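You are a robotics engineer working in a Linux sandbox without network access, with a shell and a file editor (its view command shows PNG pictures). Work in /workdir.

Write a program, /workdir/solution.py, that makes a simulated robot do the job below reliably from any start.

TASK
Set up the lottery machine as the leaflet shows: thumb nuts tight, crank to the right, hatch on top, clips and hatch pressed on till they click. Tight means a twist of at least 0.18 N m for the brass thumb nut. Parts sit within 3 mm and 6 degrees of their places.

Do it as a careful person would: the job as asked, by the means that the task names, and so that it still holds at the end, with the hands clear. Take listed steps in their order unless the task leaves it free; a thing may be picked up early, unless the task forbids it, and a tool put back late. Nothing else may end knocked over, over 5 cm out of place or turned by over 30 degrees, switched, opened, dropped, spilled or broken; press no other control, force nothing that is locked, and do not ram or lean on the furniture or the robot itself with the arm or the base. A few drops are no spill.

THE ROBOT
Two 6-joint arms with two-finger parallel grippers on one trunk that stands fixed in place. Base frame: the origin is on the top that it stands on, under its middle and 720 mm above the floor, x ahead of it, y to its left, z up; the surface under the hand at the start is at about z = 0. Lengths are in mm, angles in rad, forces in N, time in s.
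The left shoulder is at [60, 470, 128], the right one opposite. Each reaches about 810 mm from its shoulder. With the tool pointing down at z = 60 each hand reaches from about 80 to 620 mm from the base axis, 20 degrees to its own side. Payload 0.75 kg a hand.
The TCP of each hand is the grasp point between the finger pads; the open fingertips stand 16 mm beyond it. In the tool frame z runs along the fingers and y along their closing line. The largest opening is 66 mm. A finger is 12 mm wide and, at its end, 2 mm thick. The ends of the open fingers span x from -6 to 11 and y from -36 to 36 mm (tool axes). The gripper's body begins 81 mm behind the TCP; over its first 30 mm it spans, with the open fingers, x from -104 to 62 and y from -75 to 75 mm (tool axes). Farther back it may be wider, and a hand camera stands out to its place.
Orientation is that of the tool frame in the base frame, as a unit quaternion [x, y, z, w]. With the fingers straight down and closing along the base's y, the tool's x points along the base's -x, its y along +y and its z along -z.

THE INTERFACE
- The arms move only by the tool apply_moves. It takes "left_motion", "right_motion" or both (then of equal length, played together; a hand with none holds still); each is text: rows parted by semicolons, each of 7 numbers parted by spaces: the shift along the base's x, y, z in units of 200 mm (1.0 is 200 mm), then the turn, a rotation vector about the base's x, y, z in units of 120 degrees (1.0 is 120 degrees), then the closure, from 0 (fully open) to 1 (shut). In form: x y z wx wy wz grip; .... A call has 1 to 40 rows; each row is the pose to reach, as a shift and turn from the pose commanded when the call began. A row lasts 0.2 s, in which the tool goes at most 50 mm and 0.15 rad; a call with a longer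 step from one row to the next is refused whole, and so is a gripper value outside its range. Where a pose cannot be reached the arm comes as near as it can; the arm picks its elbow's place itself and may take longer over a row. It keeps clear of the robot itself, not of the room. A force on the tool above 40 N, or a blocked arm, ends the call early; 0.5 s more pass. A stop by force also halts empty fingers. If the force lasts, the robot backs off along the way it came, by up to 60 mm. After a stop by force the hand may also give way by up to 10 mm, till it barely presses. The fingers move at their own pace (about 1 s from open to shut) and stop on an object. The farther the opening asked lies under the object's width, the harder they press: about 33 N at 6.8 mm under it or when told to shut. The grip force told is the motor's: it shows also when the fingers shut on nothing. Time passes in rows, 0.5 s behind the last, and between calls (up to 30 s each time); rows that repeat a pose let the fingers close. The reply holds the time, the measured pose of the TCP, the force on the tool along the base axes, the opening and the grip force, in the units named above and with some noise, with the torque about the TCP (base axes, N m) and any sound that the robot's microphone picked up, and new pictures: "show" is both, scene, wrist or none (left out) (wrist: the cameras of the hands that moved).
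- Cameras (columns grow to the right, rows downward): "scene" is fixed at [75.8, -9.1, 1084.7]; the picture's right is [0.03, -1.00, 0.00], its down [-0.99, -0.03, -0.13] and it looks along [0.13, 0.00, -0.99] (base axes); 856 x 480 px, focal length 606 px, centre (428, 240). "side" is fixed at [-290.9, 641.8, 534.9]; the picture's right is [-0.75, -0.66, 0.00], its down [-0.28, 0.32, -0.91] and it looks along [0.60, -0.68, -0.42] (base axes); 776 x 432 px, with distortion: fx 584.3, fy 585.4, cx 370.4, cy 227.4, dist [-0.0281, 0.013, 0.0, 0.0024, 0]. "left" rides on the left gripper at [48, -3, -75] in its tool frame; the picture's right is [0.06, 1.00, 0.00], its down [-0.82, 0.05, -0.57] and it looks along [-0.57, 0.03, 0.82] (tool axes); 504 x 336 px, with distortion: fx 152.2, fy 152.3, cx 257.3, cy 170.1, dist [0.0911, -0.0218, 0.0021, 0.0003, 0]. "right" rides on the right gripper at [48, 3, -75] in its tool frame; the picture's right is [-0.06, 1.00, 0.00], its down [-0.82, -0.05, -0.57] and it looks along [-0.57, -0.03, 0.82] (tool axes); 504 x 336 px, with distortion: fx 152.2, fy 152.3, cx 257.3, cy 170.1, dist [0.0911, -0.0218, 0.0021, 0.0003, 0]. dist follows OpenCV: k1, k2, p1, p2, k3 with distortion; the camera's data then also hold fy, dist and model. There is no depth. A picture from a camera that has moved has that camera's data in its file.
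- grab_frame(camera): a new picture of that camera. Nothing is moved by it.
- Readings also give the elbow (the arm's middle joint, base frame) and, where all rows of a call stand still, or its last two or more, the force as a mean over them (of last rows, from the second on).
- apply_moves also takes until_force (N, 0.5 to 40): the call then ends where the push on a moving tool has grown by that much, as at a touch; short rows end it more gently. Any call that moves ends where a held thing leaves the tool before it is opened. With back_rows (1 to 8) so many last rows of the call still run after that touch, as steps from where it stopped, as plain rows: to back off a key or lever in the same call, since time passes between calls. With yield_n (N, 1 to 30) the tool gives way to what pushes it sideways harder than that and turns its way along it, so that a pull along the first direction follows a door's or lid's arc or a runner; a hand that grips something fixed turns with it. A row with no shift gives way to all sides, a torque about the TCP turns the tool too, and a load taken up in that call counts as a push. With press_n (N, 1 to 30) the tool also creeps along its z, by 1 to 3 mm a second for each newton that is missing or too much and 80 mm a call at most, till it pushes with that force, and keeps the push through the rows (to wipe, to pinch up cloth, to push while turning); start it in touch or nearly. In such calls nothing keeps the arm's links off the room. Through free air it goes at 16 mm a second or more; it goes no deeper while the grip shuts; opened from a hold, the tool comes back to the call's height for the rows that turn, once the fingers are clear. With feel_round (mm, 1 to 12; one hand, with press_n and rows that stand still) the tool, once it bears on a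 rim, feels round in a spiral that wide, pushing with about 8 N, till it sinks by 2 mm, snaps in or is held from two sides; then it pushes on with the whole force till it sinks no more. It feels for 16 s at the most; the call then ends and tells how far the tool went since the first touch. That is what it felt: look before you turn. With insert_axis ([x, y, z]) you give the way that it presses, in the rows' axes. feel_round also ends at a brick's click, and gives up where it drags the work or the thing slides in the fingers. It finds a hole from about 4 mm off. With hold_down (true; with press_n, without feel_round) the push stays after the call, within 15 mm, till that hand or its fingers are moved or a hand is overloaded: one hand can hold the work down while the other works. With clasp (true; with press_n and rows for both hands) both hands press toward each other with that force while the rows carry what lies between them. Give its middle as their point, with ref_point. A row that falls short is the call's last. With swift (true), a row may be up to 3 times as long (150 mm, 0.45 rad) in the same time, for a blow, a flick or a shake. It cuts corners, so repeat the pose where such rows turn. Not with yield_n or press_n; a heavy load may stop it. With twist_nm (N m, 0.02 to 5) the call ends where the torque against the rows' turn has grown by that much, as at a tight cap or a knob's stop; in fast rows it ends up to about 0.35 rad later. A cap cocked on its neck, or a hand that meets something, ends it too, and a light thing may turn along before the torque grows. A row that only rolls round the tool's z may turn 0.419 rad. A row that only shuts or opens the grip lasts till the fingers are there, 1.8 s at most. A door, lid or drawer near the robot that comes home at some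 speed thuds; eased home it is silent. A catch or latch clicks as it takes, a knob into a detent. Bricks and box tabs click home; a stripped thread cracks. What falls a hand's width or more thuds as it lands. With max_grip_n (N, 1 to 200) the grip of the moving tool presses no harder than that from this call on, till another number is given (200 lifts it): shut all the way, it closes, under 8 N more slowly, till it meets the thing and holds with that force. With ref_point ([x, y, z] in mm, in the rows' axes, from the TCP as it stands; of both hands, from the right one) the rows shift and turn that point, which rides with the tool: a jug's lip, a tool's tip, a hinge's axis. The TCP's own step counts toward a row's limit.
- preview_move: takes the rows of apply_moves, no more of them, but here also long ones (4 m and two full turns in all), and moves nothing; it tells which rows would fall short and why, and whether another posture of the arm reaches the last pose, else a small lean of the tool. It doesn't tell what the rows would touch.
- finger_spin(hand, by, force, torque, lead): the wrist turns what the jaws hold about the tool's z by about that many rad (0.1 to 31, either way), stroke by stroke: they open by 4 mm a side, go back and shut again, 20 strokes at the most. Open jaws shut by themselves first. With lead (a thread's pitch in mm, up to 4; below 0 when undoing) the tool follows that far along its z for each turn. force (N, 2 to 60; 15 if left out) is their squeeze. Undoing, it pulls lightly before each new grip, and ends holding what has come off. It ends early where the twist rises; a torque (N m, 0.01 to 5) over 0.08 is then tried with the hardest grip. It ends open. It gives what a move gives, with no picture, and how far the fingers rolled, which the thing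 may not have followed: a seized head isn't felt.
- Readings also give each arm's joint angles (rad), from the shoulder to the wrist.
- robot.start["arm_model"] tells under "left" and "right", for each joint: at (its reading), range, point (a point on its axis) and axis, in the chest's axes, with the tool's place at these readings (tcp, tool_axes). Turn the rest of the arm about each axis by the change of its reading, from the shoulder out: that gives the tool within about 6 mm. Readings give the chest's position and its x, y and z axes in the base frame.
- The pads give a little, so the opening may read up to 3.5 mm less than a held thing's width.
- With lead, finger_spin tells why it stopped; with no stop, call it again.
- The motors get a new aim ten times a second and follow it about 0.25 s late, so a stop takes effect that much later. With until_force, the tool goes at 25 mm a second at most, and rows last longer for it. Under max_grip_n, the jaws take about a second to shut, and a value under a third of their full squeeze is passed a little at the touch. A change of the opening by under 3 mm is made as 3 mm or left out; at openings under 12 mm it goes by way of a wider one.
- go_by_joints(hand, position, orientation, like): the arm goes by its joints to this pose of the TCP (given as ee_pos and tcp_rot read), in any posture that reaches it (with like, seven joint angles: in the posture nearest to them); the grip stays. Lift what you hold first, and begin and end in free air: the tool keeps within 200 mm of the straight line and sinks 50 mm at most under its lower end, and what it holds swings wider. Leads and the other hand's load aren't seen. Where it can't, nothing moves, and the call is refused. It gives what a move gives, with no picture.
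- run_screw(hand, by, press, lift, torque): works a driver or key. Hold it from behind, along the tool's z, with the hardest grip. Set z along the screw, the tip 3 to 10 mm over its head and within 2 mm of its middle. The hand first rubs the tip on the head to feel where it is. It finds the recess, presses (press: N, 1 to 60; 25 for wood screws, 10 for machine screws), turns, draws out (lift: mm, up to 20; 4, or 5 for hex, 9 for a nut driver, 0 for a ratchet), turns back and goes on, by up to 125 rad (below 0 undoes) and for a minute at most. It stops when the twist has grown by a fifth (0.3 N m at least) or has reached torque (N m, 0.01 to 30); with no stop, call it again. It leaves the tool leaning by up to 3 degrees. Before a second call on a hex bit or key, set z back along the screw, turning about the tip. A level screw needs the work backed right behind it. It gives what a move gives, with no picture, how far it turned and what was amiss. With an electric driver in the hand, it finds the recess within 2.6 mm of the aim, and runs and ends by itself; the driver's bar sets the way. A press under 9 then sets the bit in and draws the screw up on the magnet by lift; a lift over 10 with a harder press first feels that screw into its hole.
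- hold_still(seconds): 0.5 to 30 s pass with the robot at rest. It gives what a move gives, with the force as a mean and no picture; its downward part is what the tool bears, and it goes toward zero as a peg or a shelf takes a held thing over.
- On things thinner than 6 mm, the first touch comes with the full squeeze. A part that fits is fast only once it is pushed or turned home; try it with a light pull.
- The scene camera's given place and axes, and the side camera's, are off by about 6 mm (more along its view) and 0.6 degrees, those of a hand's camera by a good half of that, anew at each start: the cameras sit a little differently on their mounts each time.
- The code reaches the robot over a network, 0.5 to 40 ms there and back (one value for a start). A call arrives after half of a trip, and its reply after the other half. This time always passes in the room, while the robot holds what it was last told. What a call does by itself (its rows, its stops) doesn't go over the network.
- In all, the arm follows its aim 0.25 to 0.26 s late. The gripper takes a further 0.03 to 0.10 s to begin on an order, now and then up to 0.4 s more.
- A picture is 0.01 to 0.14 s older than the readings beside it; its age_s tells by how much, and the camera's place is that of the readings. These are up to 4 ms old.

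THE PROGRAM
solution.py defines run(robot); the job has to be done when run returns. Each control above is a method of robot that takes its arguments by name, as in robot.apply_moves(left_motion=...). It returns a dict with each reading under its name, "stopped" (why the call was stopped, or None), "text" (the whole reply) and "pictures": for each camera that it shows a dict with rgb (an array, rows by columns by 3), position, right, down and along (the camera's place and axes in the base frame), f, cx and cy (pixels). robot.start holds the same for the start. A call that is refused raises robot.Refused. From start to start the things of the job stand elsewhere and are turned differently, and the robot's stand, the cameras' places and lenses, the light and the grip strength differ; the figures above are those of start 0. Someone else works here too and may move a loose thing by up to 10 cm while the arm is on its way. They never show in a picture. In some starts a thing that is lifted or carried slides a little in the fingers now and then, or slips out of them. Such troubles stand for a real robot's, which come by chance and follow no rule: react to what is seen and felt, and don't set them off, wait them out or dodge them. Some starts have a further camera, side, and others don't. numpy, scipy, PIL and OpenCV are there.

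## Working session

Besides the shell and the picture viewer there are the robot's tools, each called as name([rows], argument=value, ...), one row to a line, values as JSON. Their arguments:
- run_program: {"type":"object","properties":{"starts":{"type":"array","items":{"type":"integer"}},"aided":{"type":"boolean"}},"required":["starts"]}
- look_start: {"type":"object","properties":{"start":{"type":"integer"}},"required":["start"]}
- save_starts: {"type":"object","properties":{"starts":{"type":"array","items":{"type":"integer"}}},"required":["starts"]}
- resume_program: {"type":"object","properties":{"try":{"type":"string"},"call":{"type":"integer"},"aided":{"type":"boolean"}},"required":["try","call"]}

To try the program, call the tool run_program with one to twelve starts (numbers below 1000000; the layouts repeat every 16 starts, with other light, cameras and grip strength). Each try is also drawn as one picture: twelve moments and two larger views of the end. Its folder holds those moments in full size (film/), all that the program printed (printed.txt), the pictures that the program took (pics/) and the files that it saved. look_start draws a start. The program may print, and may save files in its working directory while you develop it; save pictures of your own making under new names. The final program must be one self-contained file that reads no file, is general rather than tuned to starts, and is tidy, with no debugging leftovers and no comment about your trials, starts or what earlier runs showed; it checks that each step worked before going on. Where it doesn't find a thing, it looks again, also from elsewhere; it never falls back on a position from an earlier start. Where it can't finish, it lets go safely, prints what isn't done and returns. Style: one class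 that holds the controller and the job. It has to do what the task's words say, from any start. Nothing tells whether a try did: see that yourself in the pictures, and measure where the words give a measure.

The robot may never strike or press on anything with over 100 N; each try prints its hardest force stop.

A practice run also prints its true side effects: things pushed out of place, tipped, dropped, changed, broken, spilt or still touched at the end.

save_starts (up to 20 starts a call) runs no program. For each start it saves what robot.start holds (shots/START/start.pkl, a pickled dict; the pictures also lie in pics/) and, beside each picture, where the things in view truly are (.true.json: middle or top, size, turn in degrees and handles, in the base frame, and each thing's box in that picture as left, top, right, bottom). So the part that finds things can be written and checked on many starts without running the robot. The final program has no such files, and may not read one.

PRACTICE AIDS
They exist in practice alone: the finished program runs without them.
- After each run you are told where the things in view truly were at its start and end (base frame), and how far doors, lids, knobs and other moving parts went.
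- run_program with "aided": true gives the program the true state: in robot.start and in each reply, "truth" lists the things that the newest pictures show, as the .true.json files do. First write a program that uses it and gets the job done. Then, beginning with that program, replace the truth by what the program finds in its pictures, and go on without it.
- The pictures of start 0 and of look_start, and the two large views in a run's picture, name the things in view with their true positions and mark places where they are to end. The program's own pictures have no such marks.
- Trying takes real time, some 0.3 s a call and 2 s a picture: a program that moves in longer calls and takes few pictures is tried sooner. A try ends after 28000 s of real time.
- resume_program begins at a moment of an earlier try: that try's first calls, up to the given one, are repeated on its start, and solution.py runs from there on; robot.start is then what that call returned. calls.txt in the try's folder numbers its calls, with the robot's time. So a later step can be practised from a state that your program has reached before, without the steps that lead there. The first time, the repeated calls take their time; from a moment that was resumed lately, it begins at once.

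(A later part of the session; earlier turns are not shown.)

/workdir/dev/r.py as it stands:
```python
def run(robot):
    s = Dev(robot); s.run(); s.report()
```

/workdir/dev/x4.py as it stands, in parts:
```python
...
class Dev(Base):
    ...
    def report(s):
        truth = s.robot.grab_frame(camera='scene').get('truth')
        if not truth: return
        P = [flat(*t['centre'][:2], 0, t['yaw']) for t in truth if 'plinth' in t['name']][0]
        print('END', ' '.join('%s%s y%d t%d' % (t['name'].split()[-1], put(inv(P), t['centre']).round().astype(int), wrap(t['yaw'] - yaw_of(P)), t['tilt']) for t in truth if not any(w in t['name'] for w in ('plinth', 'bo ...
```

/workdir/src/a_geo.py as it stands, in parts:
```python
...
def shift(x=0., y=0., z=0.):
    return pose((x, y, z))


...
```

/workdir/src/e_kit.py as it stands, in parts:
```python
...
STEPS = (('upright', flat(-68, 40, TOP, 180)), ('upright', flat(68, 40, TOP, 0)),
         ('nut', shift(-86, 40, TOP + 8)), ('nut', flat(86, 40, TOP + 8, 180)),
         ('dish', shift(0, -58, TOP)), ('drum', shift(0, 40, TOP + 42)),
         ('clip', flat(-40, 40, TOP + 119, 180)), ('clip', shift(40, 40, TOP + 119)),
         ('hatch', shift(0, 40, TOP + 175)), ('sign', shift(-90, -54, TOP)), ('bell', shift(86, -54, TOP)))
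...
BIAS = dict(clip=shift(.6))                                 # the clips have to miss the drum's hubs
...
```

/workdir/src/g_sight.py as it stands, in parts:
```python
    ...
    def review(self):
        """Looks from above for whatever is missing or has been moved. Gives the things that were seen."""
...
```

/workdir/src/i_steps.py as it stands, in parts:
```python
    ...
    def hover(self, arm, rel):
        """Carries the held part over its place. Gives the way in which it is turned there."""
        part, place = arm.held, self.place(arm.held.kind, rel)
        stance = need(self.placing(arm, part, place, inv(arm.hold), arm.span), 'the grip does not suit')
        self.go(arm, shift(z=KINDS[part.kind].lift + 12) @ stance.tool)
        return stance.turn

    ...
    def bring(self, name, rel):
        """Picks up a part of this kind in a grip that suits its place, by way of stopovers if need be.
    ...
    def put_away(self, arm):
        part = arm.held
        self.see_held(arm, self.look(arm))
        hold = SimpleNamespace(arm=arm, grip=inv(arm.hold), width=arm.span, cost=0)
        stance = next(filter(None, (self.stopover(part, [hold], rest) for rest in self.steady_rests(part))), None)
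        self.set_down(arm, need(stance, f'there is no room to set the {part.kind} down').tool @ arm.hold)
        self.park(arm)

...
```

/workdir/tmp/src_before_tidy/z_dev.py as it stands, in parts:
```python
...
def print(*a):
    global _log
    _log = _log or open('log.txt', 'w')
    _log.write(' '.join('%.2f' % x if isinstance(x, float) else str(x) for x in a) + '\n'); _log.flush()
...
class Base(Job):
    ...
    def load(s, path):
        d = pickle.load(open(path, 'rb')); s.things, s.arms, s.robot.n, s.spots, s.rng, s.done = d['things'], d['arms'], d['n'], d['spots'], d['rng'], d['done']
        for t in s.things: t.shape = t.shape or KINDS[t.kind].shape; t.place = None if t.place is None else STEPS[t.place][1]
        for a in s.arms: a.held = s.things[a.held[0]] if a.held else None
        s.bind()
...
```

```bash
cd /workdir; cat src/g_sight.py
```

```text
    # ------------------------------------------------------------ looking with the hands
    def look(self, arm):
        """A picture of the hand's camera, placed by the arm's calibration."""
        self.send(arm, [], show='wrist')
        v = new_view(self.reply['pictures'][arm.name])
        v.q, v.width = self.joints(arm), float(self.read(arm, 'grip_width'))
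        self.place_camera(arm, v)
        return v

    def place_camera(self, arm, v):
        v.tool = self.tool(arm, v.q)
        v.T = v.tool @ arm.mount
        v.robot = [(hand_shape(round(v.width), False), v.tool)]
        v.load = [(arm.held.shape, v.tool @ arm.hold)] if arm.held else []

    def overview(self):
        v = new_view(self.robot.grab_frame(camera='scene')['pictures']['scene'])
        v.robot, v.from_afar = FIXTURES[1:], True
        for arm in self.arms:
            q = self.joints(arm)
            v.robot += self.movers(arm, q) + [(UPPER_ARM, chain(arm.base, q)[1])]
        return v

    def in_front(self, v, thing, T):
        """What may hide the thing in this view, were it at T."""
        eye, end = v.T[:3, 3], put(T, thing.shape.middle)
        line = np.linspace(eye, end, 50)
        return [(s, B) for s, B in v.robot + v.load + self.obstacles(thing)
                if norm(line - put(B, s.middle)).min() < s.radius + thing.shape.radius]

    def find_mount(self, arm, views):
        """Where the camera sits on the hand, from the fingers' outlines in some of its pictures."""
        v = new_view(self.reply['pictures'][arm.name])
        v.tone, v.T = np.mean([view.tone for view in views], 0), arm.mount
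        fits = [fit(v, finger_outline(OPEN), HERE, [], v.T, spread(3, 3, 5, .25, .25, .25), self.rng) for _ in range(3)]
        best = max(fits, key=lambda f: f.score)
        if best.score > .4:
            arm.mount = inv(best.T) @ arm.mount
        return best.score > .4

    def viewpoints(self, arm, count):
        """Well spread postures from which the hand's camera sees the plinth."""
        others, found = self.surroundings(arm), []
        middle = put(self.plinth.T, (0, 0, TOP))
        azimuth = np.degrees(np.arctan2(*(middle - arm.base)[1::-1]))
        for _ in range(3000):
            lean, tilt, spin, ahead, far = self.rng.uniform((-80, 0, -130, 10, 110), (80, 45, 130, 70, 170))
            T = pose(middle) @ turn('z', azimuth + lean) @ turn('y', -tilt) @ turn('z', spin - lean) @ DOWN
            q = self.reach(arm, T @ shift(-ahead, 0, -far), .15)
            if q is not None and self.room(self.links(arm, q, OPEN), others, 45) >= 45:
                found.append(q)
            if len(found) == 60:
                break
        found, chosen = np.array(found), [int(np.argmin([abs(q[3]) + abs(q[5]) for q in found]))]
        while len(chosen) < count:
            gaps = norm((found[:, None] - found[chosen]) * (3, 2, 1.5, 2, 1.5, .8))
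            chosen.append(int(gaps.min(1).argmax()))
        return sorted(found[chosen], key=lambda q: q[5] * arm.side)

    def fit_plinth(self, arm, v, sigma, tries):
        """Keeps with the view the best fit of the plinth in it, as the plinth's pose in the camera's frame."""
        self.place_camera(arm, v)
        others = self.in_front(v, self.plinth, self.plinth.T)
        for rng in [self.rng] * tries or [None]:
            f = fit(v, self.plinth.shape, self.plinth.T, others, v.T, sigma, rng)
            f = fit(v, self.plinth.shape, f.T, others, f.T, spread(9, 9, 9, 3, 3, 3), reaches=(1.5, 1.5))
            if f.score > v.score:
                v.score, v.plinth = f.score, inv(v.T) @ f.T
                v.weights = np.linalg.cholesky(np.linalg.inv(np.linalg.inv(f.H + np.eye(6) * 1e-3) * .25 +
                                                             np.diag(spread(.2, .2, .2, .06, .06, .06) ** 2))).T

    def solve_arm(self, arm, views, mount):
        """Fits the joints' zeros, the base and the mount to the views. Gives each view's misfit."""
        sigma = np.r_[np.radians([3, 1, 1, 3, 2, 2]), 20, 20, 2, spread(.4, .4, .4, .25, .25, .25)]
        read = [v.q - arm.zero for v in views]

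        def misfits(x):
            zero, base, change = np.split(x * sigma, [6, 9])
            return np.array([v.weights @ unscrew(inv(chain(arm.shoulder + base, q + zero)[-1] @ mount @ screw(change)
                                                     @ v.plinth) @ self.plinth.T) for v, q in zip(views, read)])

        def cost(x):
            r = misfits(x)
            return np.r_[(r / (1 + (r ** 2).sum(1, keepdims=True) / 30) ** .4).ravel(), x]

        x = least_squares(lambda x: np.r_[misfits(x).ravel() / 5, x], np.zeros(15), loss='soft_l1', max_nfev=20).x
        x = least_squares(cost, x, max_nfev=30).x
        arm.zero, base, change = np.split(x * sigma, [6, 9])
        arm.base, arm.mount = arm.shoulder + base, mount @ screw(change)
        for v, q in zip(views, read):
            v.q = q + arm.zero
        return norm(misfits(x))

    def calibrate(self, arm):
        """Learns how the arm truly stands to its readings, from views of the plinth."""
        views, mount = [], None
        for count in (7, 4, 4):
            for q in self.viewpoints(arm, count):
                if self.travel(arm, q, 40):
                    views.append(self.look(arm))
                    views[-1].score = -1
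            if mount is None and self.find_mount(arm, views):
                mount = arm.mount
            if mount is None:
                continue
            for sigma, tries in ((spread(9, 9, 7, 3, 3, 3), 2), (spread(3, 3, 3, 1, 1, 1), 1),
                                 (spread(2, 2, 2, .5, .5, .5), 0)):
                for v in views:
                    self.fit_plinth(arm, v, sigma, tries)
                    v.distances = None
                misfits = self.solve_arm(arm, views, mount)
            if sum(m < 6 and v.score > .25 for m, v in zip(misfits, views)) >= 6:
                return True
        return False

    def best_fit(self, v, thing, T, others, pivot, sigma, good):
        """A plain fit, or where that is not good, the best of some searches."""
        best = fit(v, thing.shape, T, others, pivot, sigma)
        for widen in (1, 1.5, 2.5):
            if best.score < good:
                wider = sigma * np.where(sigma > spread(2, 2, 2, .9, .9, .9), widen, 1)
                f = fit(v, thing.shape, T, others, pivot, wider, self.rng)
                best = f if f.score > best.score + .02 else best
        return best

    def see_machine(self, v):
        """Corrects the pose of the plinth, and with it of all that is set on it."""
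        level = flat(*self.plinth.T[:2, 3], 0, yaw_of(self.plinth.T))
        f = self.best_fit(v, self.plinth, level, self.in_front(v, self.plinth, level), level, STANDING, .45)
        if f.count > 30 and f.score > .3:
            self.move_machine(f.T)
        return f

    def move_machine(self, T):
        for thing in self.things:
            if thing.place is not None:
                thing.T = T @ inv(self.plinth.T) @ thing.T
        self.plinth.T = T

    def see_held(self, arm, v):
        """Corrects where the held part sits in the hand. The more it has slid, the more clearly that has to show."""
        shape, pad, T, v.load = arm.held.shape, v.tool @ shift(*PAD), v.tool @ arm.hold, []
        others = self.in_front(v, arm.held, T)
        best = still = fit(v, shape, T, others, pad, IN_HAND / 5)
        for sigma, tries, gain, good in ((IN_HAND, 0, .02, 1), (1.5 * IN_HAND, 3, .06, .5), (SLID, 4, .12, .4)):
            for rng in ([self.rng] * tries or [None]) if best.score < good else ():
                f = fit(v, shape, T, others, pad, sigma, rng)
                if f.score > max(best.score, still.score + gain):
                    if not tries or match(v, tints(v), shape, f.T)[0] > match(v, tints(v), shape, best.T)[0] - .05:
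                        best = f
        if best.score > .25:
            arm.hold = inv(v.tool) @ best.T
        v.load = [(shape, v.tool @ arm.hold)]
        return best

    def see_part(self, v, part, sigma):
        """Corrects the pose of a part on the machine. Tells whether it was seen."""
        pivot = part.T @ shift(*KINDS[part.kind].key)
        f = self.best_fit(v, part, part.T, self.in_front(v, part, part.T), pivot, sigma, .55)
        if f.score > .3:
            part.T = f.T
        return f.score > .3

    def see_drum(self, v):
        """Corrects how far the drum has turned in its slots. Tells whether it was seen there."""
        axle = self.plinth.T @ self.drum.place @ shift(z=70)
        T = inv(axle) @ self.drum.T
        self.drum.T = axle @ turn('x', np.degrees(np.arctan2(T[2, 1], T[2, 2]))) @ shift(z=-70)
        return self.see_part(v, self.drum, spread(1.5, 1.2, .5, 8, .3, 1.5))

    def see_seat(self, v, name):
        f = self.see_machine(v)
        need(self.see_drum(v) if name == 'hatch' else f.score > .3 and f.count > 30, 'the machine is not where it was')

    # ------------------------------------------------------------ finding the things
    def on_plinth(self, point):
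        return self.plinth.T is not None and (np.abs(put(inv(self.plinth.T), point)[:2]) < (120, 95)).all()

    def in_socket(self, part, T):
        """The sign stands only in a socket: that of the plinth, or its holder on a board."""
        return part.kind == 'sign' and tilt_of(T) < 10

    def dish_way_up(self, v, T, others, before):
        """T or its twin: the dish's hollow shows light and shade, its bottom is plain. In doubt it is as before."""
        eye, twin = v.T[:3, 3], KINDS['dish'].twin
        facing = max((T, T @ twin), key=lambda B: put(inv(B), eye)[2])
        grid = np.array([(x, y, 22) for x in np.linspace(-37, 37, 30) for y in np.linspace(-20, 20, 17)])
        shows = in_sight(v, put(inv(v.T) @ facing, grid))
        for shape, B in others:
            shows &= ~hides(shape, put(inv(B) @ facing, grid), put(inv(B), eye))
        if v.from_afar or shows.mean() < .4 or unit(put(inv(facing), eye) - (0, 0, 22))[2] < .25:
            return max((T, T @ twin), key=lambda B: B[:3, 2] @ before[:3, 2])
        shade = np.log(sample(v.tone, project(v, put(inv(v.T) @ facing, grid[shows])))[:, 1] + 5)
        uneven = shade - grid[shows] @ np.linalg.lstsq(grid[shows], shade, rcond=None)[0]
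        return facing if np.percentile(np.abs(uneven), 75) > .17 else facing @ twin

    def refine(self, v, maps, thing, T, loose):
        """Fits a thing that lies about at T, level on the table, a board or the plinth, or else leaning."""
        shape, eye, middle = thing.shape, v.T[:3, 3], put(T, thing.shape.centroid)
        kind = KINDS[thing.kind]
        up = max((put(A, rest[2, :3]) for rest in kind.rests[thing.tumbled] for A in kind.alike), key=T[2, :3].dot)
        level = pose(middle) @ screw(np.r_[0, 0, 0, rotation_onto(T[:3, :3] @ up, (0, 0, 1))]) @ pose(-middle) @ T
        part, others, fits = bool(kind.grips), self.in_front(v, thing, T), []
        floors = (shape.low[2],) if not part else (TOP, TOP + 8) if self.on_plinth(middle) else (BOARD, 0)
        upright = self.in_socket(thing, level) and not thing.tumbled
        for floor in floors[:1] if upright else floors:
            along = pose((eye - middle) * (floor - lowest(shape, level)) / (eye - middle)[2])
            sigma = spread(loose, loose, .7, .3, .3, 6)
            fits.append(fit(v, shape, along @ level, others, along @ pose(middle), sigma, self.rng))
        best = max(fits, key=lambda f: f.score)
        for start in (best.T, T) if part and not upright and best.score < .7 else ():
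            f = fit(v, shape, start, others, pose(put(start, shape.centroid)), spread(3, 3, 3, 9, 9, 4), self.rng)
            leans = tilt_of(f.T @ inv(level)) > 220 / shape.radius
            best = f if leans and f.score > max(best.score, max(f.score for f in fits) + .07) else best
        ways = [fit(v, shape, best.T @ A, others, best.T, STANDING / 10, reaches=(1.5,)) for A in (HERE, kind.twin)]
        turns = len(kind.alike)
        if turns == 1 or thing.tumbled and thing.kind == 'clip':
            best = ways[1] if np.diff([(f.score - .3) * f.count for f in ways]) > 3.5 else best
        if thing.kind == 'dish':
            best.T = self.dish_way_up(v, best.T, others, HERE if thing.T is None else thing.T)
        if turns > 2 and tilt_of(best.T) < 45:
            best.T = best.T @ turn('z', -yaw_of(best.T))
        best.cover = match(v, maps, shape, best.T)[0]
        best.quality = min(best.score, .8) * min(best.cover + .1, .8) * (best.count > 12)
        return best

    def find(self, v, maps, thing, near, within):
        """Searches a view for a thing; gives its best fit, or None."""
        kind = KINDS[thing.kind]
        model = SimpleNamespace(shape=thing.shape, alike=kind.alike)
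        pixels, best = blobs(v, maps, thing.shape, near, within, 16), None
        for rests in (kind.rests[thing.tumbled][:1], kind.rests[thing.tumbled][1:]):
            tried, candidates = [], guesses(v, maps, model, rests, pixels)
            for score, T in candidates:
                if score < max(.2, .7 * candidates[0][0]) or len(tried) > 6 or tried and best.quality > .5:
                    break
                if not any(self.alike(thing, T, other, 8, 20) for other in tried):
                    tried.append(T)
                    f = self.refine(v, maps, thing, T, 2 + thing.shape.radius / 25)
                    f.quality -= .06 * (tilt_of(f.T) > 23 and not thing.tumbled)
                    best = f if not best or f.quality > best.quality else best
            if best and best.quality > (.55 if thing.tumbled else SURE):
                break
        return best

    def alike(self, thing, A, B, mm, degrees):
        """Whether the thing looks about the same at these two poses."""
        turns = KINDS[thing.kind].alike
        angle = tilt_of(inv(A) @ B) if len(turns) > 2 else np.degrees(min(norm(rotvec(inv(A) @ B @ t)) for t in turns))
        return angle < degrees and norm(put(A - B, thing.shape.centroid)) < mm

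    def spot(self, v, thing, within=150, least=FOUND, slack=0):
        """Looks for a thing where it was, then round about, and notes a change of over slack mm. Gives the quality."""
        maps, known = unexplained(v, self.obstacles(thing)), thing.T is not None
        best = self.refine(v, maps, thing, thing.T, 5) if known else None
        if not best or best.quality < (.55 if thing.tumbled else SURE):
            f = self.find(v, maps, thing, *((put(thing.T, thing.shape.centroid), within) if known else ((250, 0), 700)))
            best = f if f and f.quality > (max(least, best.quality + .05) if best else FOUND) else best
        if not best or best.quality < STILL_THERE:
            return 0.
        ways = (best.T, best.T @ KINDS[thing.kind].twin)
        if not (known and any(self.alike(thing, thing.T, T, slack, slack) for T in ways)):
            if thing is self.plinth:
                self.move_machine(flat(*best.T[:2, 3], 0, yaw_of(best.T)))
            else:
                thing.T = best.T
        return best.quality

    def covered(self, v, thing):
        """The share of a thing that the robot hides in this view."""
        skin, eye = put(thing.T, thing.shape.skin), v.T[:3, 3]
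        return sum(hides(shape, put(inv(T), skin), put(inv(T), eye)).mean() for shape, T in v.robot)

    def review(self):
        """Looks from above for whatever is missing or has been moved. Gives the things that were seen."""
        v, seen = self.overview(), []
        for thing in list(self.things):
            if thing.place is None and thing.kind in KIT and not any(thing is arm.held for arm in self.arms):
                hidden = thing.T is not None and self.covered(v, thing) > .25
                if not hidden and self.spot(v, thing, 300 if thing.tumbled else 150, .38, 10):
                    seen.append(thing)
        return seen

    def look_around(self, things):
        """Searches for things with the hands' cameras, from above where they were and then all over the table."""
        best = {id(thing): 0. for thing in things}
        for x, y in [thing.T[:2, 3] for thing in things if thing.T is not None] + LOOKOUTS:
            arm = self.arms[int(y < 0)]
            wanted = [thing for thing in things if best[id(thing)] < SURE]
            if not wanted:
                break
            self.park(self.partner(arm))
            azimuth = np.degrees(np.arctan2(y - arm.base[1], x - arm.base[0]))
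            postures = [self.reach(arm, flat(x, y, z, azimuth) @ shift(-back) @ DOWN, .05)
                        for z in (220, 290) for back in (0, 60)]
            others = self.surroundings(arm)
            q = next((q for q in postures if q is not None and self.room(self.movers(arm, q), others, 30) >= 30), None)
            if q is not None and self.travel(arm, q, 30):
                v = self.look(arm)
                for thing in wanted:
                    best[id(thing)] = max(best[id(thing)], self.spot(v, thing, 700, max(FOUND, best[id(thing)])))
        for thing in things:
            if not best[id(thing)] and KINDS[thing.kind].grips:
                thing.T = None
        for arm in self.arms:
            self.park(arm)
```

```bash
cd /workdir; cat > dev/w3.py <<'E'
def run(robot):
    s = Dev(robot); s.load('/workdir/runs/043_start108/state_584.pkl')
    rel = STEPS[9][1]
    s.review(); arm = s.bring('sign', rel)
    s.hover(arm, rel)
    print('PUT AWAY', s.robot.n); s.put_away(arm); s.report()
    print('BIASED', s.robot.n)
    BIAS['sign'] = shift(-5.5)
    s.run(); s.report()
E
./mk dev/x4.py dev/w3.py
```

```text
(no output)
```

resume_program(try="043_start108", call=584, aided=true)

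```text
start 108: the program ran to its end; ended at 1452 s after 103 calls; force stops 0; side effects: none; picture: runs/046_start108/film.png
truly, at the start (base frame, mm): lottery plinth middle [300.0, -50.0, 23.0], turned -90.0 degrees; drum upright middle [380.0, 138.0, 71.0], turned 90.0 degrees; drum upright middle [380.0, -278.0, 71.0], turned -90.0 degrees; red lottery drum middle [362.0, 299.0, 78.0], turned -90.0 degrees; green ball dish middle [297.0, -227.0, 19.0], turned -93.0 degrees; prize sign middle [385.0, -400.0, 78.0], turned -90.0 degrees; brass hand bell middle [188.0, 321.0, 52.0], turned 17.0 degrees; brass thumb nut middle [245.0, 120.0, 17.0], turned -90.0 degrees; black axle clip middle [245.0, 180.0, 18.0], turned -90.0 degrees; brass thumb nut middle [190.0, -279.0, 17.0], turned 24.0 degrees; black axle clip middle [200.0, -385.0, 18.0], turned -90.0 degrees; gold drum hatch middle [230.0, 242.0, 22.0], turned -141.0 degrees; lottery machine leaflet middle [565.0, -76.0, 133.0], turned -92.0 degrees; large lottery parts board middle [320.0, 255.0, 4.0], turned -90.0 degrees; small lottery parts board middle [295.0, -325.0, 15.0], turned -90.0 degrees
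truly, at the end (base frame, mm): lottery plinth middle [300.0, -50.0, 23.0], turned -90.0 degrees; drum upright middle [341.0, 17.0, 84.0], turned 90.0 degrees; drum upright middle [340.0, -119.0, 84.0], turned -90.0 degrees; red lottery drum middle [341.0, -73.0, 134.0], turned -89.0 degrees; green ball dish middle [242.0, -50.0, 33.0], turned 90.0 degrees; prize sign middle [246.0, 40.0, 92.0], turned -90.0 degrees; brass hand bell middle [245.0, -137.0, 69.0], turned 152.0 degrees; brass thumb nut middle [340.0, 36.0, 38.0], turned -121.0 degrees; black axle clip middle [341.0, -11.0, 150.0], turned 90.0 degrees; brass thumb nut middle [340.0, -136.0, 38.0], turned 42.0 degrees; black axle clip middle [341.0, -91.0, 150.0], turned 90.0 degrees; gold drum hatch middle [343.0, -52.0, 210.0], turned 59.0 degrees; small lottery parts board middle [295.0, -325.0, 15.0], turned -90.0 degrees; large lottery parts board middle [320.0, 255.0, 4.0], turned -90.0 degrees
```

```bash
cd /workdir; grep -v '   see\|   spot' runs/046_start108/log.txt | cut -c1-220 | head -120
```

```text
  plan sign [ 380. -387.    8.    0.    0.   90.] right lean 20 cost 0.8 final 0.4s
PUT AWAY 594
   down 603 [ 0.2 -0.2 18.3] F [4.4 0.2 0.8] w 7.0
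   down 604 [ 0.1 -0.2 11.1] F [4.6 0.4 0.9] w 7.0
   down 605 [ 0.4 -0.3  4.4] F [4.4 0.5 1.7] w 7.0
   down 606 [ 0.6 -1.1 -0.4] F [-1.2  0.2  1.5] w 7.0
END upright[-67  41  84] y-180 t0 upright[69 40 84] y0 t0 drum[ 21  41 134] y0 t1 dish[  0 -58  33] y-180 t0 sign[351  85  78] y0 t0 bell[-371 -112   52] y107 t22 nut[-86  40  38] y-31 t0 clip[-39  41 150] y-180 t0 nut[8
BIASED 610
  plan sign [ 380. -386.    8.    0.   -0.   91.] right lean 20 cost 0.8 final 0.3s
   down 626 [-6.4  1.2 24.3] F [-0.2 -1.   2.6] w 7.0
   down 635 [-0.9 -0.4 16.3] F [-2.7 -5.  -4.2] w 7.0
   down 636 [-1.1 -0.9 10.8] F [-2.5 -7.1 -3.8] w 7.0
   down 637 [-0.9 -0.5  4.1] F [-2.8 -6.5 -3.3] w 7.0
   down 638 [-3.   0.4  0.1] F [3.2 4.5 3. ] w 7.0
  SITS sign [-0.9  1.5 -0.7  1.   0.1 -0.2] [('upright', [341.0, 17.0, 84.0], 90.0, 0), ('upright', [340.0, -119.0, 84.0], -90.0, 0), ('ry drum', [341.0, -71.0, 134.0], -90.0, 2), ('ze sign', [246.0, 40.0, 92.0], -90.0, 
== sign done at call 641, t=1331.3, cpu=18
  plan bell [199. 338.   7.   1. -22.   0.] left lean 40 cost 2.0 final 1.1s
   down 663 [-1.3  0.9  1.9] F [-0.2 10.9 -3.9] w 14.0
   down 664 [ 1.6 -0.2  1.6] F [ 0.  -0.8 -0.3] w 14.0
  SITS bell [ 1.3  0.3  0.5  0.7 -0.2 -0. ] [('upright', [341.0, 17.0, 84.0], 90.0, 0), ('upright', [340.0, -119.0, 84.0], -90.0, 0), ('ry drum', [341.0, -71.0, 134.0], -90.0, 2), ('nd bell', [245.0, -137.0, 69.0], 152.0
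== bell done at call 667, t=1389.7, cpu=23
   drum tilt -1.2 [-0.7  2.6 -0.2] [('ry drum', [341.0, -71.0, 134.0], -90.0, 2)]
   drum tilt -1.7 [-1.   2.7  0.1] [('ry drum', [341.0, -71.0, 134.0], -90.0, 2)]
   drum tilt -0.6 [0.5 0.7 0.3] [('ry drum', [341.0, -73.0, 134.0], -89.0, 1)]
== drum done at call 685, t=1444.2, cpu=32
== hands done at call 686, t=1451.5, cpu=32
END upright[-67  41  84] y-180 t0 upright[69 40 84] y0 t0 drum[ 23  41 134] y1 t1 dish[  0 -58  33] y-180 t0 sign[-90 -54  92] y0 t0 bell[ 87 -55  69] y-118 t0 nut[-86  40  38] y-31 t0 clip[-39  41 150] y-180 t0 nut[86 4
```

```bash
cd /workdir; grep -n -A12 'def sign_shape' src/b_shapes.py; grep -n -A14 'def clip_shape' src/b_shapes.py; grep -n -A32 'def resting_poses' src/*.py | cut -d- -f3-; cat dev/p4.py; echo; cat dev/p7.py; cat dev/fake.py | head -40
```

```text
71:def sign_shape():
72-    s = new_shape(3, 'white')
73-    add_prism(s, rect(-30, 30, -4, 4), 100.3, 140, .4)
74-    s.colour = 'beech'
75-    add_prism(s, rect(-6.8, 6.8, -3.9, 3.9), 0, 100.3, ends=(1, 0))
76-    s.edges += 3 * [e for e in s.edges if abs(e[4]) > .9]   # seen edge-on, only its short edges tell its place
77-    return finish(s)
78-
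79-
80-def nut_shape():
81-    s = new_shape(2, 'brass')
82-    add_cone(s, 13.2, 6.2, 13.2, 17)
83-    add_cone(s, 7, 0, 7, 6.2, ends=(1, 0))
88:def clip_shape():
89-    s = new_shape(2, 'black')
90-    add_prism(s, rect(-9, 9, -22.5, 22.5), 6.3, 19.1, 2.3)
91-    for y in (-22.4, 18.8):
92-        add_prism(s, rect(-8.8, 8.8, y, y + 3.6), 0, 6.3, .3)
93-    add_prism(s, rect(-6.8, 6.8, -4.8, 4.8), .8, 6.3, ends=(1, 0))
94-    return finish(s)
95-
96-
97-def hatch_shape():
98-    s = new_shape(2.5, 'brass')
99-    add_cone(s, 14, 0, 14, 7.3, ends=(1, 0))
100-    add_cone(s, 21, 7.3, 21, 11.2, 1)
101-    add_cone(s, 6.8, 12, 6.8, 20.6, ends=(1, 0))
102-    add_cone(s, 8.8, 20.6, 8.8, 28, 2)
src/c_vision.py:267:def resting_poses(shape, alike, tumbled):
    """The ways in which a shape can lie on a level top, the upright one first."""
    planes, ups = ConvexHull(shape.corners).equations, [np.array([0, 0, 1.])]
    for plane in planes:
        foot = shape.centroid - (plane[:3] @ shape.centroid + plane[3]) * plane[:3]
        balanced = (planes[:, :3] @ foot + planes[:, 3]).max() < 1e-3
        if balanced and all(-plane[:3] @ put(A, up) < .97 for A in alike for up in ups):
            ups.append(-plane[:3])
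    turns = [screw(np.r_[0, 0, 0, rotation_onto(up, (0, 0, 1))]) for up in ups]
    if len(alike) > 2:                                      # a round thing may also stand leaning on some edge
        turns += [turn('x', 17)]
    elif tumbled:
        turns += [turn(axis, lean) for axis in 'xy' for lean in (28, -28)[:3 - len(alike)]]
    return [shift(z=-lowest(shape, T)) @ T for T in turns]
"""can the planner get each kind out of each rest?  p4.py layout kinds..."""
import sys; sys.path[:0]=['/workdir','/workdir/dev']
from fake import Fake
from solution import *
from builtins import print
r=Fake(int(sys.argv[1])); s=Base(r); s.seed(); dice=np.random.default_rng(0)
for arm in s.arms: s.park(arm)
seen=set()
for kind,rel in STEPS:
    place=s.place(kind,rel)
    part=sorted([t for t in s.things if t.kind==kind and t.place is None],key=lambda t:norm((t.T-place)[:3,3]))[0]
    if kind=="sign": s.holder=part.T; s.things.append(new_thing("holder",part.T))
    if kind!="sign": s.spots.append((part.shape.radius,(*put(part.T,part.shape.centroid)[:2],lowest(part.shape,part.T))))
    if kind in sys.argv[2:] and kind not in seen:
        seen.add(kind)
        for rest in KINDS[kind].rests[False][:-1 if len(KINDS[kind].alike)>2 else None]:
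            out=[]
            for rep in range(3):
                while True:
                    T=flat(dice.uniform(200,440),dice.uniform(-330,330),8,dice.uniform(0,360))@shift(*-put(rest,part.shape.centroid)[:2])@rest
                    if s.room([(part.shape,T)],s.obstacles(part),25,-20)>=25: break
                part.T=T; t0=time.time(); way=''
                for k in range(5):
                    try: _,p,final=s.plan([part],place)
                    except RuntimeError as e: way+=' FAIL'; break
                    if final: way+=' ok'; break
                    part.T=p.tool@inv(p.grip)
                    T=min(KINDS[kind].rests[False],key=lambda R:-max(put(A,R[2,:3])@part.T[2,:3] for A in KINDS[kind].alike))
                    way+=' %.0f'%tilt_of(part.T)
                    if hasattr(s,'level'): part.T=s.level(part,part.T); part.T=shift(z=8-lowest(part.shape,part.T))@part.T
                out.append(way+' %.0fs'%(time.time()-t0))
            print(kind,'up',rest[2,:3].round(1),'tilt %.0f'%tilt_of(rest),'steady' if steady(part.shape,rest) else 'wobbly','|'.join(out),flush=True)
    part.T,part.place=place,rel
    if kind=='upright': s.join(s.plinth,part)

import sys; sys.path[:0]=['/workdir','/workdir/dev']
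from fake import Fake
from solution import *
from builtins import print
r=Fake(int(sys.argv[1])); s=Base(r); s.seed(); dice=np.random.default_rng(0)
for arm in s.arms: s.park(arm)
for kind,rel in STEPS:
    place=s.place(kind,rel)
    part=sorted([t for t in s.things if t.kind==kind and t.place is None],key=lambda t:norm((t.T-place)[:3,3]))[0]
    if kind=='sign': break
    s.spots.append((part.shape.radius,(*put(part.T,part.shape.centroid)[:2],lowest(part.shape,part.T))))
    part.T,part.place=place,rel
    if kind=='upright': s.join(s.plinth,part)
s.holder=part.T; s.things.append(new_thing('holder',part.T))
def d(g,w): return '%d/%s z%s cam%s'%(w,put(g,PAD).round().astype(int),g[:3,2].round(1),g[:3,0].round(1))
G=grips('sign',True); print(len(G))
for g,w in G:
    if w>10:
        a=[(arm.name[0],round(t.cost)) for arm in s.arms if (t:=s.stance(arm,part,s.holder,g,w,30))]
        b=[(arm.name[0],round(t.cost)) for arm in s.arms if (t:=s.placing(arm,part,place,g,w))]
        rest=KINDS['sign'].rests[False][1]; n=0
        for yaw in range(0,360,30):
            T=flat(330,-280,8,yaw)@shift(*-put(rest,part.shape.centroid)[:2])@rest
            n+=bool(s.stance(s.arms[1],part,T,g,w,30))
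        if g[2,2]<0 and g[1,2]<0: print(d(g,w),'holder',a,'place',b,'flat',n)
"""kinematic stand-in for the robot: checks that code runs, no physics, blank pictures"""
import pickle, json, numpy as np, sys
sys.path.insert(0,'/workdir')
from scipy.spatial.transform import Rotation
class Fake:
    class Refused(Exception): pass
    def __init__(s, st):
        s.start=pickle.load(open(f'/workdir/shots/{st}/start.pkl','rb'))
        s.start['truth']=json.load(open(f'/workdir/shots/{st}/pics/000_scene.true.json'))['things']
        s.r=dict(s.start); s.r.pop('arm_model'); s.r['text']=''; s.rows=0; s.calls=0
    def apply_moves(s, **kw):
        s.calls+=1
        for h in ('left','right'):
            if h+'_motion' in kw:
                R=np.array([[float(x) for x in r.split()] for r in kw[h+'_motion'].split(';')]); assert len(R)<=40; s.rows+=len(R)
                P=np.vstack([np.zeros(3),R[:,:3]*200]); Q=Rotation.from_rotvec(np.vstack([np.zeros(3),R[:,3:6]*np.radians(120)]))
                assert np.linalg.norm(np.diff(P,axis=0),axis=1).max()<=50 and (Q[1:]*Q[:-1].inv()).magnitude().max()<=.15
                s.r[h+'_ee_pos']=np.array(s.r[h+'_ee_pos'])+P[-1]; s.r[h+'_tcp_rot']=(Q[-1]*Rotation.from_quat(s.r[h+'_tcp_rot'])).as_quat()
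                s.r[h+'_grip_width']=66*(1-R[-1,6])
        return dict(s.r)
    def grab_frame(s, **kw): return dict(s.r)
    def preview_move(s, **kw): return dict(text='')
```

```bash
cd /workdir; cat src/f_motion.py; cat src/d_arm.py
```

```text
class Job:
    """Controls both arms and sets up the machine."""

    def __init__(self, robot):
        self.robot, self.reply = robot, robot.start
        self.rng = np.random.default_rng(1)
        self.things = [new_thing(name) for name in KIT]
        self.plinth, self.drum = (self.things[KIT.index(name)] for name in ('plinth', 'drum'))
        self.spots, self.holder, self.tried, self.clicked = [], None, [], False
        self.arms = [self.new_arm('left', 470), self.new_arm('right', -470)]

    # ------------------------------------------------------------ moving
    def new_arm(self, name, y):
        """The true joints are the read ones plus zero, and turn about base; shoulder is the base as read."""
        U, _, V = np.linalg.svd(CAMERAS[name][:3, :3])
        arm = SimpleNamespace(name=name, side=np.sign(y), shoulder=np.array([60., y, 128]), zero=np.zeros(6),
                              mount=pose(CAMERAS[name][:3, 3], U @ V), width=OPEN, slack=SLACK.copy(),
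                              doubt=np.diag(np.r_[np.zeros(6), .4 * SLACK] ** 2), held=None, hold=None, span=0.)
        v = new_view(self.robot.start['pictures'][name])
        arm.base, arm.lens = arm.shoulder.copy(), SimpleNamespace(size=v.size, f=v.f, c=v.c, dist=v.dist)
        self.guess_command(arm)
        return arm

    def partner(self, arm):
        return self.arms[arm is self.arms[0]]

    def read(self, arm, what):
        return np.array(self.reply[f'{arm.name}_{what}'], float)

    def read_pose(self, arm):
        return pose(self.read(arm, 'ee_pos'), Rotation.from_quat(self.read(arm, 'tcp_rot')).as_matrix())

    def joints(self, arm):
        T = self.read_pose(arm)
        while (q := solve(arm.shoulder, T)) is None:
            T[:3, 3] -= unit(T[:3, 3] - HAND * T[:3, 2] - arm.shoulder)
        return q + arm.zero

    def tool(self, arm, q=None):
        return chain(arm.base, self.joints(arm) if q is None else q)[-1]

    def reach(self, arm, T, spare=0.):
        """The true joint angles for this pose of the tool, or None."""
        q = solve(arm.base, T)
        if q is not None and (q - arm.zero > LOWEST + spare).all() and (q - arm.zero < HIGHEST - spare).all():
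            return q

    def send(self, arm, commands, **options):
        """Plays commanded joint angles as rows, cut to the allowed size. Tells whether all of them were played."""
        poses = [arm.command]
        for q in commands:
            A, B = poses[-1], chain(arm.shoulder, q - arm.zero)[-1]
            n = int(max(norm((B - A)[:3, 3]) / 48, norm(rotvec(B @ inv(A))) / .145)) + 1
            poses += [between(A, B, (k + 1) / n) for k in range(n)]
        poses = poses[1:] or poses
        while poses:
            rows = []
            while len(rows) < min(40, len(poses)) and norm(rotvec(poses[len(rows)] @ inv(arm.command))) < 2.8:
                rows.append((poses[len(rows)], arm.width))
            if not self.play(arm, rows, **options):
                return False
            poses = poses[len(rows):]
        return True

    def row(self, arm, T, width=OPEN):
        return np.r_[(T - arm.command)[:3, 3] / 200, rotvec(T @ inv(arm.command)) / np.radians(120), 1 - width / OPEN]

    def play(self, arm, rows, **options):
        """One call, whose rows are pairs of a commanded pose and an opening."""
        text = as_text([self.row(arm, *row) for row in rows])
        self.reply = self.robot.apply_moves(**{f'{arm.name}_motion': text}, **options)
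        arm.command, arm.width = rows[-1]
        self.clicked |= 'snap' in self.reply['text']
        if self.reply['stopped'] or 'out of reach' in self.reply['text']:
            self.guess_command(arm)
            return False
        return True

    def glide(self, arm, path, free=True, **options):
        """Moves through true joint angles, a row each, leading each joint by what its friction takes."""
        start = self.joints(arm)
        ways = np.clip(np.diff([start] + list(path), axis=0) * LEVER / .25, -1, 1)
        far = norm((path[-1] - start) * LEVER)
        self.doubt_command(arm, .2 + .003 * far, .03 + .0005 * far)
        sags = [sag(q) for q in path]
        commands = [q - low + (arm.slack + .28 * np.abs(low)) * way for q, low, way in zip(path, sags, ways)]
        done = self.send(arm, commands + commands[-1:] + [path[-1] - sags[-1]], **options)
        if done and free:
            self.learn(arm, path[-1], ways[-1])
        return done

    def learn(self, arm, q, way):
        """A Kalman step: what a move in free air fell short by tells the true command and the joints' friction."""
        T = self.tool(arm, q)
        J = jacobian(arm.base, q, T[:3, 3])
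        to_joints = np.linalg.inv(np.r_[J[:3], T[:3, :3].T @ J[3:]])
        moved = np.abs(way) > .9
        H = np.c_[-to_joints, np.diag(way)][moved]
        noise = (.5 * to_joints[:, :3] @ to_joints[:, :3].T + 4e-6 * np.eye(6))[moved][:, moved]
        gain = arm.doubt @ H.T @ np.linalg.inv(H @ arm.doubt @ H.T + noise)
        x = gain @ np.clip(q - self.joints(arm), -.04, .04)[moved]
        arm.doubt -= gain @ H @ arm.doubt
        arm.command = pose(x[:3]) @ arm.command @ screw(np.r_[0, 0, 0, x[3:6]])
        arm.slack = np.clip(arm.slack + x[6:], 0, 2.5 * SLACK)

    def doubt_command(self, arm, mm, degrees):
        arm.doubt[:6, :6] += np.diag(spread(*[mm] * 3, *[degrees] * 3) ** 2)

    def guess_command(self, arm):
        q = self.joints(arm)
        arm.command = chain(arm.shoulder, q - sag(q) - arm.zero)[-1]
        self.doubt_command(arm, 5, 1)

    def straight(self, arm, goal, pace=12., **options):
        """Moves the tool straight to a pose, at pace mm a row."""
        start = self.tool(arm)
        n = int(max(norm((goal - start)[:3, 3]), 200 * norm(rotvec(goal @ inv(start)))) / pace) + 1
        path = [solve(arm.base, between(start, goal, (k + 1) / n)) for k in range(n)]
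        return all(q is not None for q in path) and self.glide(arm, path, **options)

    def miss(self, arm, goal, points):
        """How far points that ride with the tool are from where the goal would put them."""
        return norm(put(self.tool(arm), points) - put(goal, points)).max()

    def settle(self, arm, goal, points=(PAD,), within=.6, tries=4):
        for _ in range(tries):
            if self.miss(arm, goal, points) < within:
                return True
            self.straight(arm, goal)
        return self.miss(arm, goal, points) < within

    def set_fingers(self, arm, width, **options):
        arm.width = float(np.clip(width, 0, OPEN))
        self.send(arm, [], **options)
        return self.read(arm, 'grip_width')

    # ------------------------------------------------------------ keeping clear
    def obstacles(self, *but):
        return [(t.shape, t.T) for t in self.things
                if t.T is not None and not any(t is other for other in but + tuple(arm.held for arm in self.arms))]

    def links(self, arm, q, width):
        frames = chain(arm.base, q)
        return [(hand_shape(round(float(width))), frames[6]), (LIMB, frames[3])]

    def surroundings(self, arm, *but):
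        other = self.partner(arm)
        return self.obstacles(*but) + FIXTURES + self.links(other, self.joints(other), OPEN)

    def room(self, movers, others, limit, floor=BOARD):
        """The least room that the movers have to the floor and the others, or the limit where that is less."""
        for shape, T in movers:
            limit = min(limit, lowest(shape, T) - floor)
            for other in others:
                limit = gap_between(shape, T, *other, limit)
        return limit

    def movers(self, arm, q):
        links = self.links(arm, q, arm.span if arm.held else arm.width)
        return links + ([(arm.held.shape, links[0][1] @ arm.hold)] if arm.held else [])

    def way_out(self, arm, q, others, margin, spare=.02):
        """The shortest straight way from a tight spot into free air, in steps of 10 mm; only q where there is none."""
        T, room = self.tool(arm, q), self.room(self.movers(arm, q), others, margin)
        axes = (HERE if self.plinth.T is None else self.plinth.T)[:3, :3]
        directions = [(0, 0, 1), -T[:3, 2]] + [unit(axes @ (*d, up)) for up in (2, 1, .2) for d in ngon(1, 8)]
        ways = [(np.array(d), [q], room) for d in directions]
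        while room < margin and ways and len(ways[0][1]) < 15:
            d, way, before = ways.pop(0)
            step = self.reach(arm, pose(10 * len(way) * d) @ T, spare)
            now = -np.inf if step is None else self.room(self.movers(arm, step), others, margin)
            if now >= margin:
                return way + [step]
            if now > min(before, 12) - 1:
                ways.append((d, way + [step], max(before, now)))
        return [q]

    def route(self, arm, start, goal, others, margin):
        """Corners of a free way in joint space, found by growing a tree from each end."""
        ends = [(q, min(margin, self.room(self.movers(arm, q), others, margin) - 1.5)) for q in (start, goal)]

        def free(q):
            least = min([margin] + [room + .12 * max(0, norm((q - end) * LEVER) - 6) for end, room in ends])
            return self.room(self.movers(arm, q), others, least) >= least

        def clear(a, b):
            steps = np.linspace(a, b, int(norm((b - a) * LEVER) / 18) + 3)[1:]
            return all(free(steps[k]) for k in np.argsort([f'{k:08b}'[::-1] for k in range(len(steps))]))

        trees = [[[start]], [[goal]]]
        way = [start, goal] if clear(start, goal) else None
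        for k in range(600):
            if way:
                break
            mine, theirs = trees[k % 2], trees[1 - k % 2]
            branch = mine[self.rng.integers(len(mine))]
            q = branch[-1] + self.rng.normal(size=6) * self.rng.uniform(10, 70) / LEVER
            q[1] -= self.rng.uniform(0, .3)
            q = np.clip(q, LOWEST + .05 + arm.zero, HIGHEST - .05 + arm.zero)
            if clear(branch[-1], q):
                mine.append(branch + [q])
                for other in sorted(theirs, key=lambda b: self.tool(arm, b[-1])[2, 3])[-2:] + theirs[:1]:
                    if not way and clear(q, other[-1]):
                        way = (mine[-1] + other[::-1])[::1 - 2 * (k % 2)]
        k = 0
        while way and k < len(way) - 2:
            if clear(way[k], way[k + 2]):
                del way[k + 1]
            else:
                k += 1
        return way

    def travel(self, arm, goal, margin=22., pace=36.):
        """Goes to true joint angles round whatever is in the way, easing off at each corner."""
        others = self.surroundings(arm)
        for margin in (margin, margin / 2):
            path, approach = (self.way_out(arm, q, others, margin * .7) for q in (self.joints(arm), goal))
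            way = self.route(arm, path[-1], approach[-1], others, margin)
            if way:
                break
        else:
            return False
        for a, b in zip(way, way[1:]):
            length = max(norm((b - a) * LEVER), 300 * norm(b[3:] - a[3:]))
            n = int(length / pace) + 3
            speed = np.minimum(np.minimum(np.arange(1, n + 1), np.arange(n, 0, -1)) / 2.5, 1)
            path += list(a + np.outer(np.cumsum(speed) / speed.sum(), b - a))
        return self.glide(arm, path[1:] + approach[-2::-1])

    def park(self, arm):
        goal = self.reach(arm, shift(330, arm.side * 560, 300) @ DOWN)
        return norm((goal - self.joints(arm)) * LEVER) < 40 or self.travel(arm, goal)


# ---------------------------------------------------------------- an arm's chain
UPPER, FORE, HAND = 305.85, 300., 199.75
LINKS = (('z', 0), ('y', UPPER), ('y', 0), ('z', FORE), ('y', 0), ('z', HAND))
LOWEST, HIGHEST = np.array([[-2.6, -1.4, .35, -2.2, .4, -2.93], [2.6, 1.3, 2.8, 2.2, 2.12, 2.93]])
STIFFNESS = np.array([90, 240, 215, 40, 42, 10.])           # N m for a radian between command and joint
SLACK = np.array([4.5, 4.7, 3.2, 1.2, .6, 3.8]) * 1e-3      # how far friction holds an unloaded joint off its command
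LEVER = np.array([500, 500, 400, 200, 200, 110.])           # about how far a radian of each joint moves the hand
CAMERAS = dict(
    left=pose((48, -2.86, -74.6), [[.06, -.8166, -.5742], [.9982, .0485, .035], [-.0006, -.5753, .818]]),
    right=pose((48, 2.86, -74.6), [[-.0587, -.8165, -.5744], [.9983, -.0478, -.0341], [.0004, -.5754, .8179]]))


def chain(shoulder, q):
    """The frames of the six joints and, last, of the tool."""
    T, frames = pose(shoulder), []
    for (axis, length), angle in zip(LINKS, np.degrees(q)):
        frames.append(T @ turn(axis, angle))
        T = frames[-1] @ shift(z=length)
    return frames + [T]


def solve(shoulder, T):
    """The joint angles for a pose of the tool, or None where it is too far off."""
    x, y, z = T[:3, 3] - HAND * T[:3, 2] - shoulder
    bend = (x * x + y * y + z * z - UPPER ** 2 - FORE ** 2) / (2 * UPPER * FORE)
    if abs(bend) > 1:
        return None
    waist, elbow = np.arctan2(y, x), np.arccos(bend)
    lean = np.arctan2(np.hypot(x, y), z) - np.arctan2(FORE * np.sin(elbow), UPPER + FORE * bend)
    M = (turn('y', -np.degrees(lean + elbow)) @ turn('z', -np.degrees(waist)) @ T)[:3, :3]
    return np.array([waist, lean, elbow, np.arctan2(M[1, 2], M[0, 2]), np.arccos(np.clip(M[2, 2], -1, 1)),
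                     np.arctan2(M[2, 1], -M[2, 0])])


def jacobian(shoulder, q, point):
    """Shift of a point of the hand (rows 0 to 2) and its turn (3 to 5) for a radian of each joint."""
    frames = chain(shoulder, q)
    axes = np.array([T[:3, 'xyz'.index(axis)] for T, (axis, _) in zip(frames, LINKS)])
    return np.c_[np.cross(axes, point - np.array([T[:3, 3] for T in frames[:6]])), axes].T


def sag(q):
    """How far the arm's weight turns each joint from its command."""
    frames, moment, torques = chain(np.zeros(3), q), np.zeros(3), np.zeros(6)
    for j, weight in ((4, (0, 0, .41)), (3, (0, 0, 0)), (2, (0, 0, 1.72)), (1, (.85, 0, 4.7))):
        moment += np.cross(frames[j][:3, :3] @ weight, (0, 0, -1))
        torques[j] = moment @ frames[j][:3, 'xyz'.index(LINKS[j][0])]
    return torques / STIFFNESS


def between(A, B, t):
    """The pose a share t of the straight way from A to B."""
    return pose(A[:3, 3] + t * (B - A)[:3, 3], (screw(np.r_[0, 0, 0, t * rotvec(B @ inv(A))]) @ A)[:3, :3])
```

```bash
cd /workdir; ./mk dev/x4.py dev/r.py; cd tmp; for l in 12 0 14; do echo layout $l; timeout 200 python3 ../dev/p7.py $l; done
```

```text
layout 12
110
13/[ 0  2 70] z[-0.  -0.7 -0.7] cam[-0.  -0.7  0.7] holder [] place [] flat 0
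13/[ 0  5 73] z[-0.  -0.7 -0.7] cam[-0.  -0.7  0.7] holder [] place [] flat 9
13/[ 0  2 70] z[-0.  -0.9 -0.5] cam[-0.  -0.5  0.9] holder [] place [] flat 0
13/[ 0  6 72] z[-0.  -0.9 -0.5] cam[-0.  -0.5  0.9] holder [] place [] flat 9
13/[ 0  2 70] z[-0.  -1.  -0.3] cam[-0.  -0.3  1. ] holder [] place [] flat 0
13/[ 0  6 71] z[-0.  -1.  -0.3] cam[-0.  -0.3  1. ] holder [] place [] flat 11
13/[ 0  2 70] z[-0. -1. -0.] cam[-0. -0.  1.] holder [] place [] flat 0
13/[ 0  6 70] z[-0. -1. -0.] cam[-0. -0.  1.] holder [] place [] flat 11
13/[ 0 -2 70] z[-0.  -0.7 -0.7] cam[-0.  -0.7  0.7] holder [('r', 0)] place [] flat 0
13/[ 0  0 73] z[-0.  -0.7 -0.7] cam[-0.  -0.7  0.7] holder [] place [] flat 0
13/[ 0 -2 70] z[-0.  -0.9 -0.5] cam[-0.  -0.5  0.9] holder [] place [] flat 0
13/[ 0  1 72] z[-0.  -0.9 -0.5] cam[-0.  -0.5  0.9] holder [] place [] flat 0
13/[ 0 -2 70] z[-0.  -1.  -0.3] cam[-0.  -0.3  1. ] holder [] place [] flat 0
13/[ 0  1 71] z[-0.  -1.  -0.3] cam[-0.  -0.3  1. ] holder [] place [] flat 0
13/[ 0 -2 70] z[-0. -1. -0.] cam[-0. -0.  1.] holder [] place [] flat 0
13/[ 0  2 70] z[-0. -1. -0.] cam[-0. -0.  1.] holder [] place [] flat 0
layout 0
110
13/[ 0  2 70] z[-0.  -0.7 -0.7] cam[-0.  -0.7  0.7] holder [] place [] flat 0
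13/[ 0  5 73] z[-0.  -0.7 -0.7] cam[-0.  -0.7  0.7] holder [] place [] flat 8
13/[ 0  2 70] z[-0.  -0.9 -0.5] cam[-0.  -0.5  0.9] holder [] place [] flat 0
13/[ 0  6 72] z[-0.  -0.9 -0.5] cam[-0.  -0.5  0.9] holder [] place [] flat 9
13/[ 0  2 70] z[-0.  -1.  -0.3] cam[-0.  -0.3  1. ] holder [] place [] flat 0
13/[ 0  6 71] z[-0.  -1.  -0.3] cam[-0.  -0.3  1. ] holder [] place [] flat 11
13/[ 0  2 70] z[-0. -1. -0.] cam[-0. -0.  1.] holder [] place [] flat 0
13/[ 0  6 70] z[-0. -1. -0.] cam[-0. -0.  1.] holder [] place [] flat 11
13/[ 0 -2 70] z[-0.  -0.7 -0.7] cam[-0.  -0.7  0.7] holder [('r', 0)] place [] flat 0
13/[ 0  0 73] z[-0.  -0.7 -0.7] cam[-0.  -0.7  0.7] holder [] place [] flat 0
13/[ 0 -2 70] z[-0.  -0.9 -0.5] cam[-0.  -0.5  0.9] holder [] place [] flat 0
13/[ 0  1 72] z[-0.  -0.9 -0.5] cam[-0.  -0.5  0.9] holder [] place [] flat 0
13/[ 0 -2 70] z[-0.  -1.  -0.3] cam[-0.  -0.3  1. ] holder [] place [] flat 0
13/[ 0  1 71] z[-0.  -1.  -0.3] cam[-0.  -0.3  1. ] holder [] place [] flat 0
13/[ 0 -2 70] z[-0. -1. -0.] cam[-0. -0.  1.] holder [] place [] flat 0
13/[ 0  2 70] z[-0. -1. -0.] cam[-0. -0.  1.] holder [] place [] flat 0
layout 14
110
13/[ 0  2 70] z[-0.  -0.7 -0.7] cam[-0.  -0.7  0.7] holder [] place [('l', 0)] flat 0
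13/[ 0  5 73] z[-0.  -0.7 -0.7] cam[-0.  -0.7  0.7] holder [] place [('l', 0)] flat 5
13/[ 0  2 70] z[-0.  -0.9 -0.5] cam[-0.  -0.5  0.9] holder [] place [('l', 1)] flat 0
13/[ 0  6 72] z[-0.  -0.9 -0.5] cam[-0.  -0.5  0.9] holder [] place [('l', 1)] flat 4
13/[ 0  2 70] z[-0.  -1.  -0.3] cam[-0.  -0.3  1. ] holder [] place [('l', 4)] flat 0
13/[ 0  6 71] z[-0.  -1.  -0.3] cam[-0.  -0.3  1. ] holder [] place [('l', 4)] flat 8
13/[ 0  2 70] z[-0. -1. -0.] cam[-0. -0.  1.] holder [] place [] flat 0
13/[ 0  6 70] z[-0. -1. -0.] cam[-0. -0.  1.] holder [] place [] flat 6
13/[ 0 -2 70] z[-0.  -0.7 -0.7] cam[-0.  -0.7  0.7] holder [('r', 0)] place [('l', 0)] flat 0
13/[ 0  0 73] z[-0.  -0.7 -0.7] cam[-0.  -0.7  0.7] holder [] place [('l', 0)] flat 0
13/[ 0 -2 70] z[-0.  -0.9 -0.5] cam[-0.  -0.5  0.9] holder [] place [('l', 1)] flat 0
13/[ 0  1 72] z[-0.  -0.9 -0.5] cam[-0.  -0.5  0.9] holder [] place [('l', 1)] flat 0
13/[ 0 -2 70] z[-0.  -1.  -0.3] cam[-0.  -0.3  1. ] holder [] place [('l', 4)] flat 0
13/[ 0  1 71] z[-0.  -1.  -0.3] cam[-0.  -0.3  1. ] holder [] place [('l', 4)] flat 0
13/[ 0 -2 70] z[-0. -1. -0.] cam[-0. -0.  1.] holder [] place [] flat 0
13/[ 0  2 70] z[-0. -1. -0.] cam[-0. -0.  1.] holder [] place [] flat 0
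```

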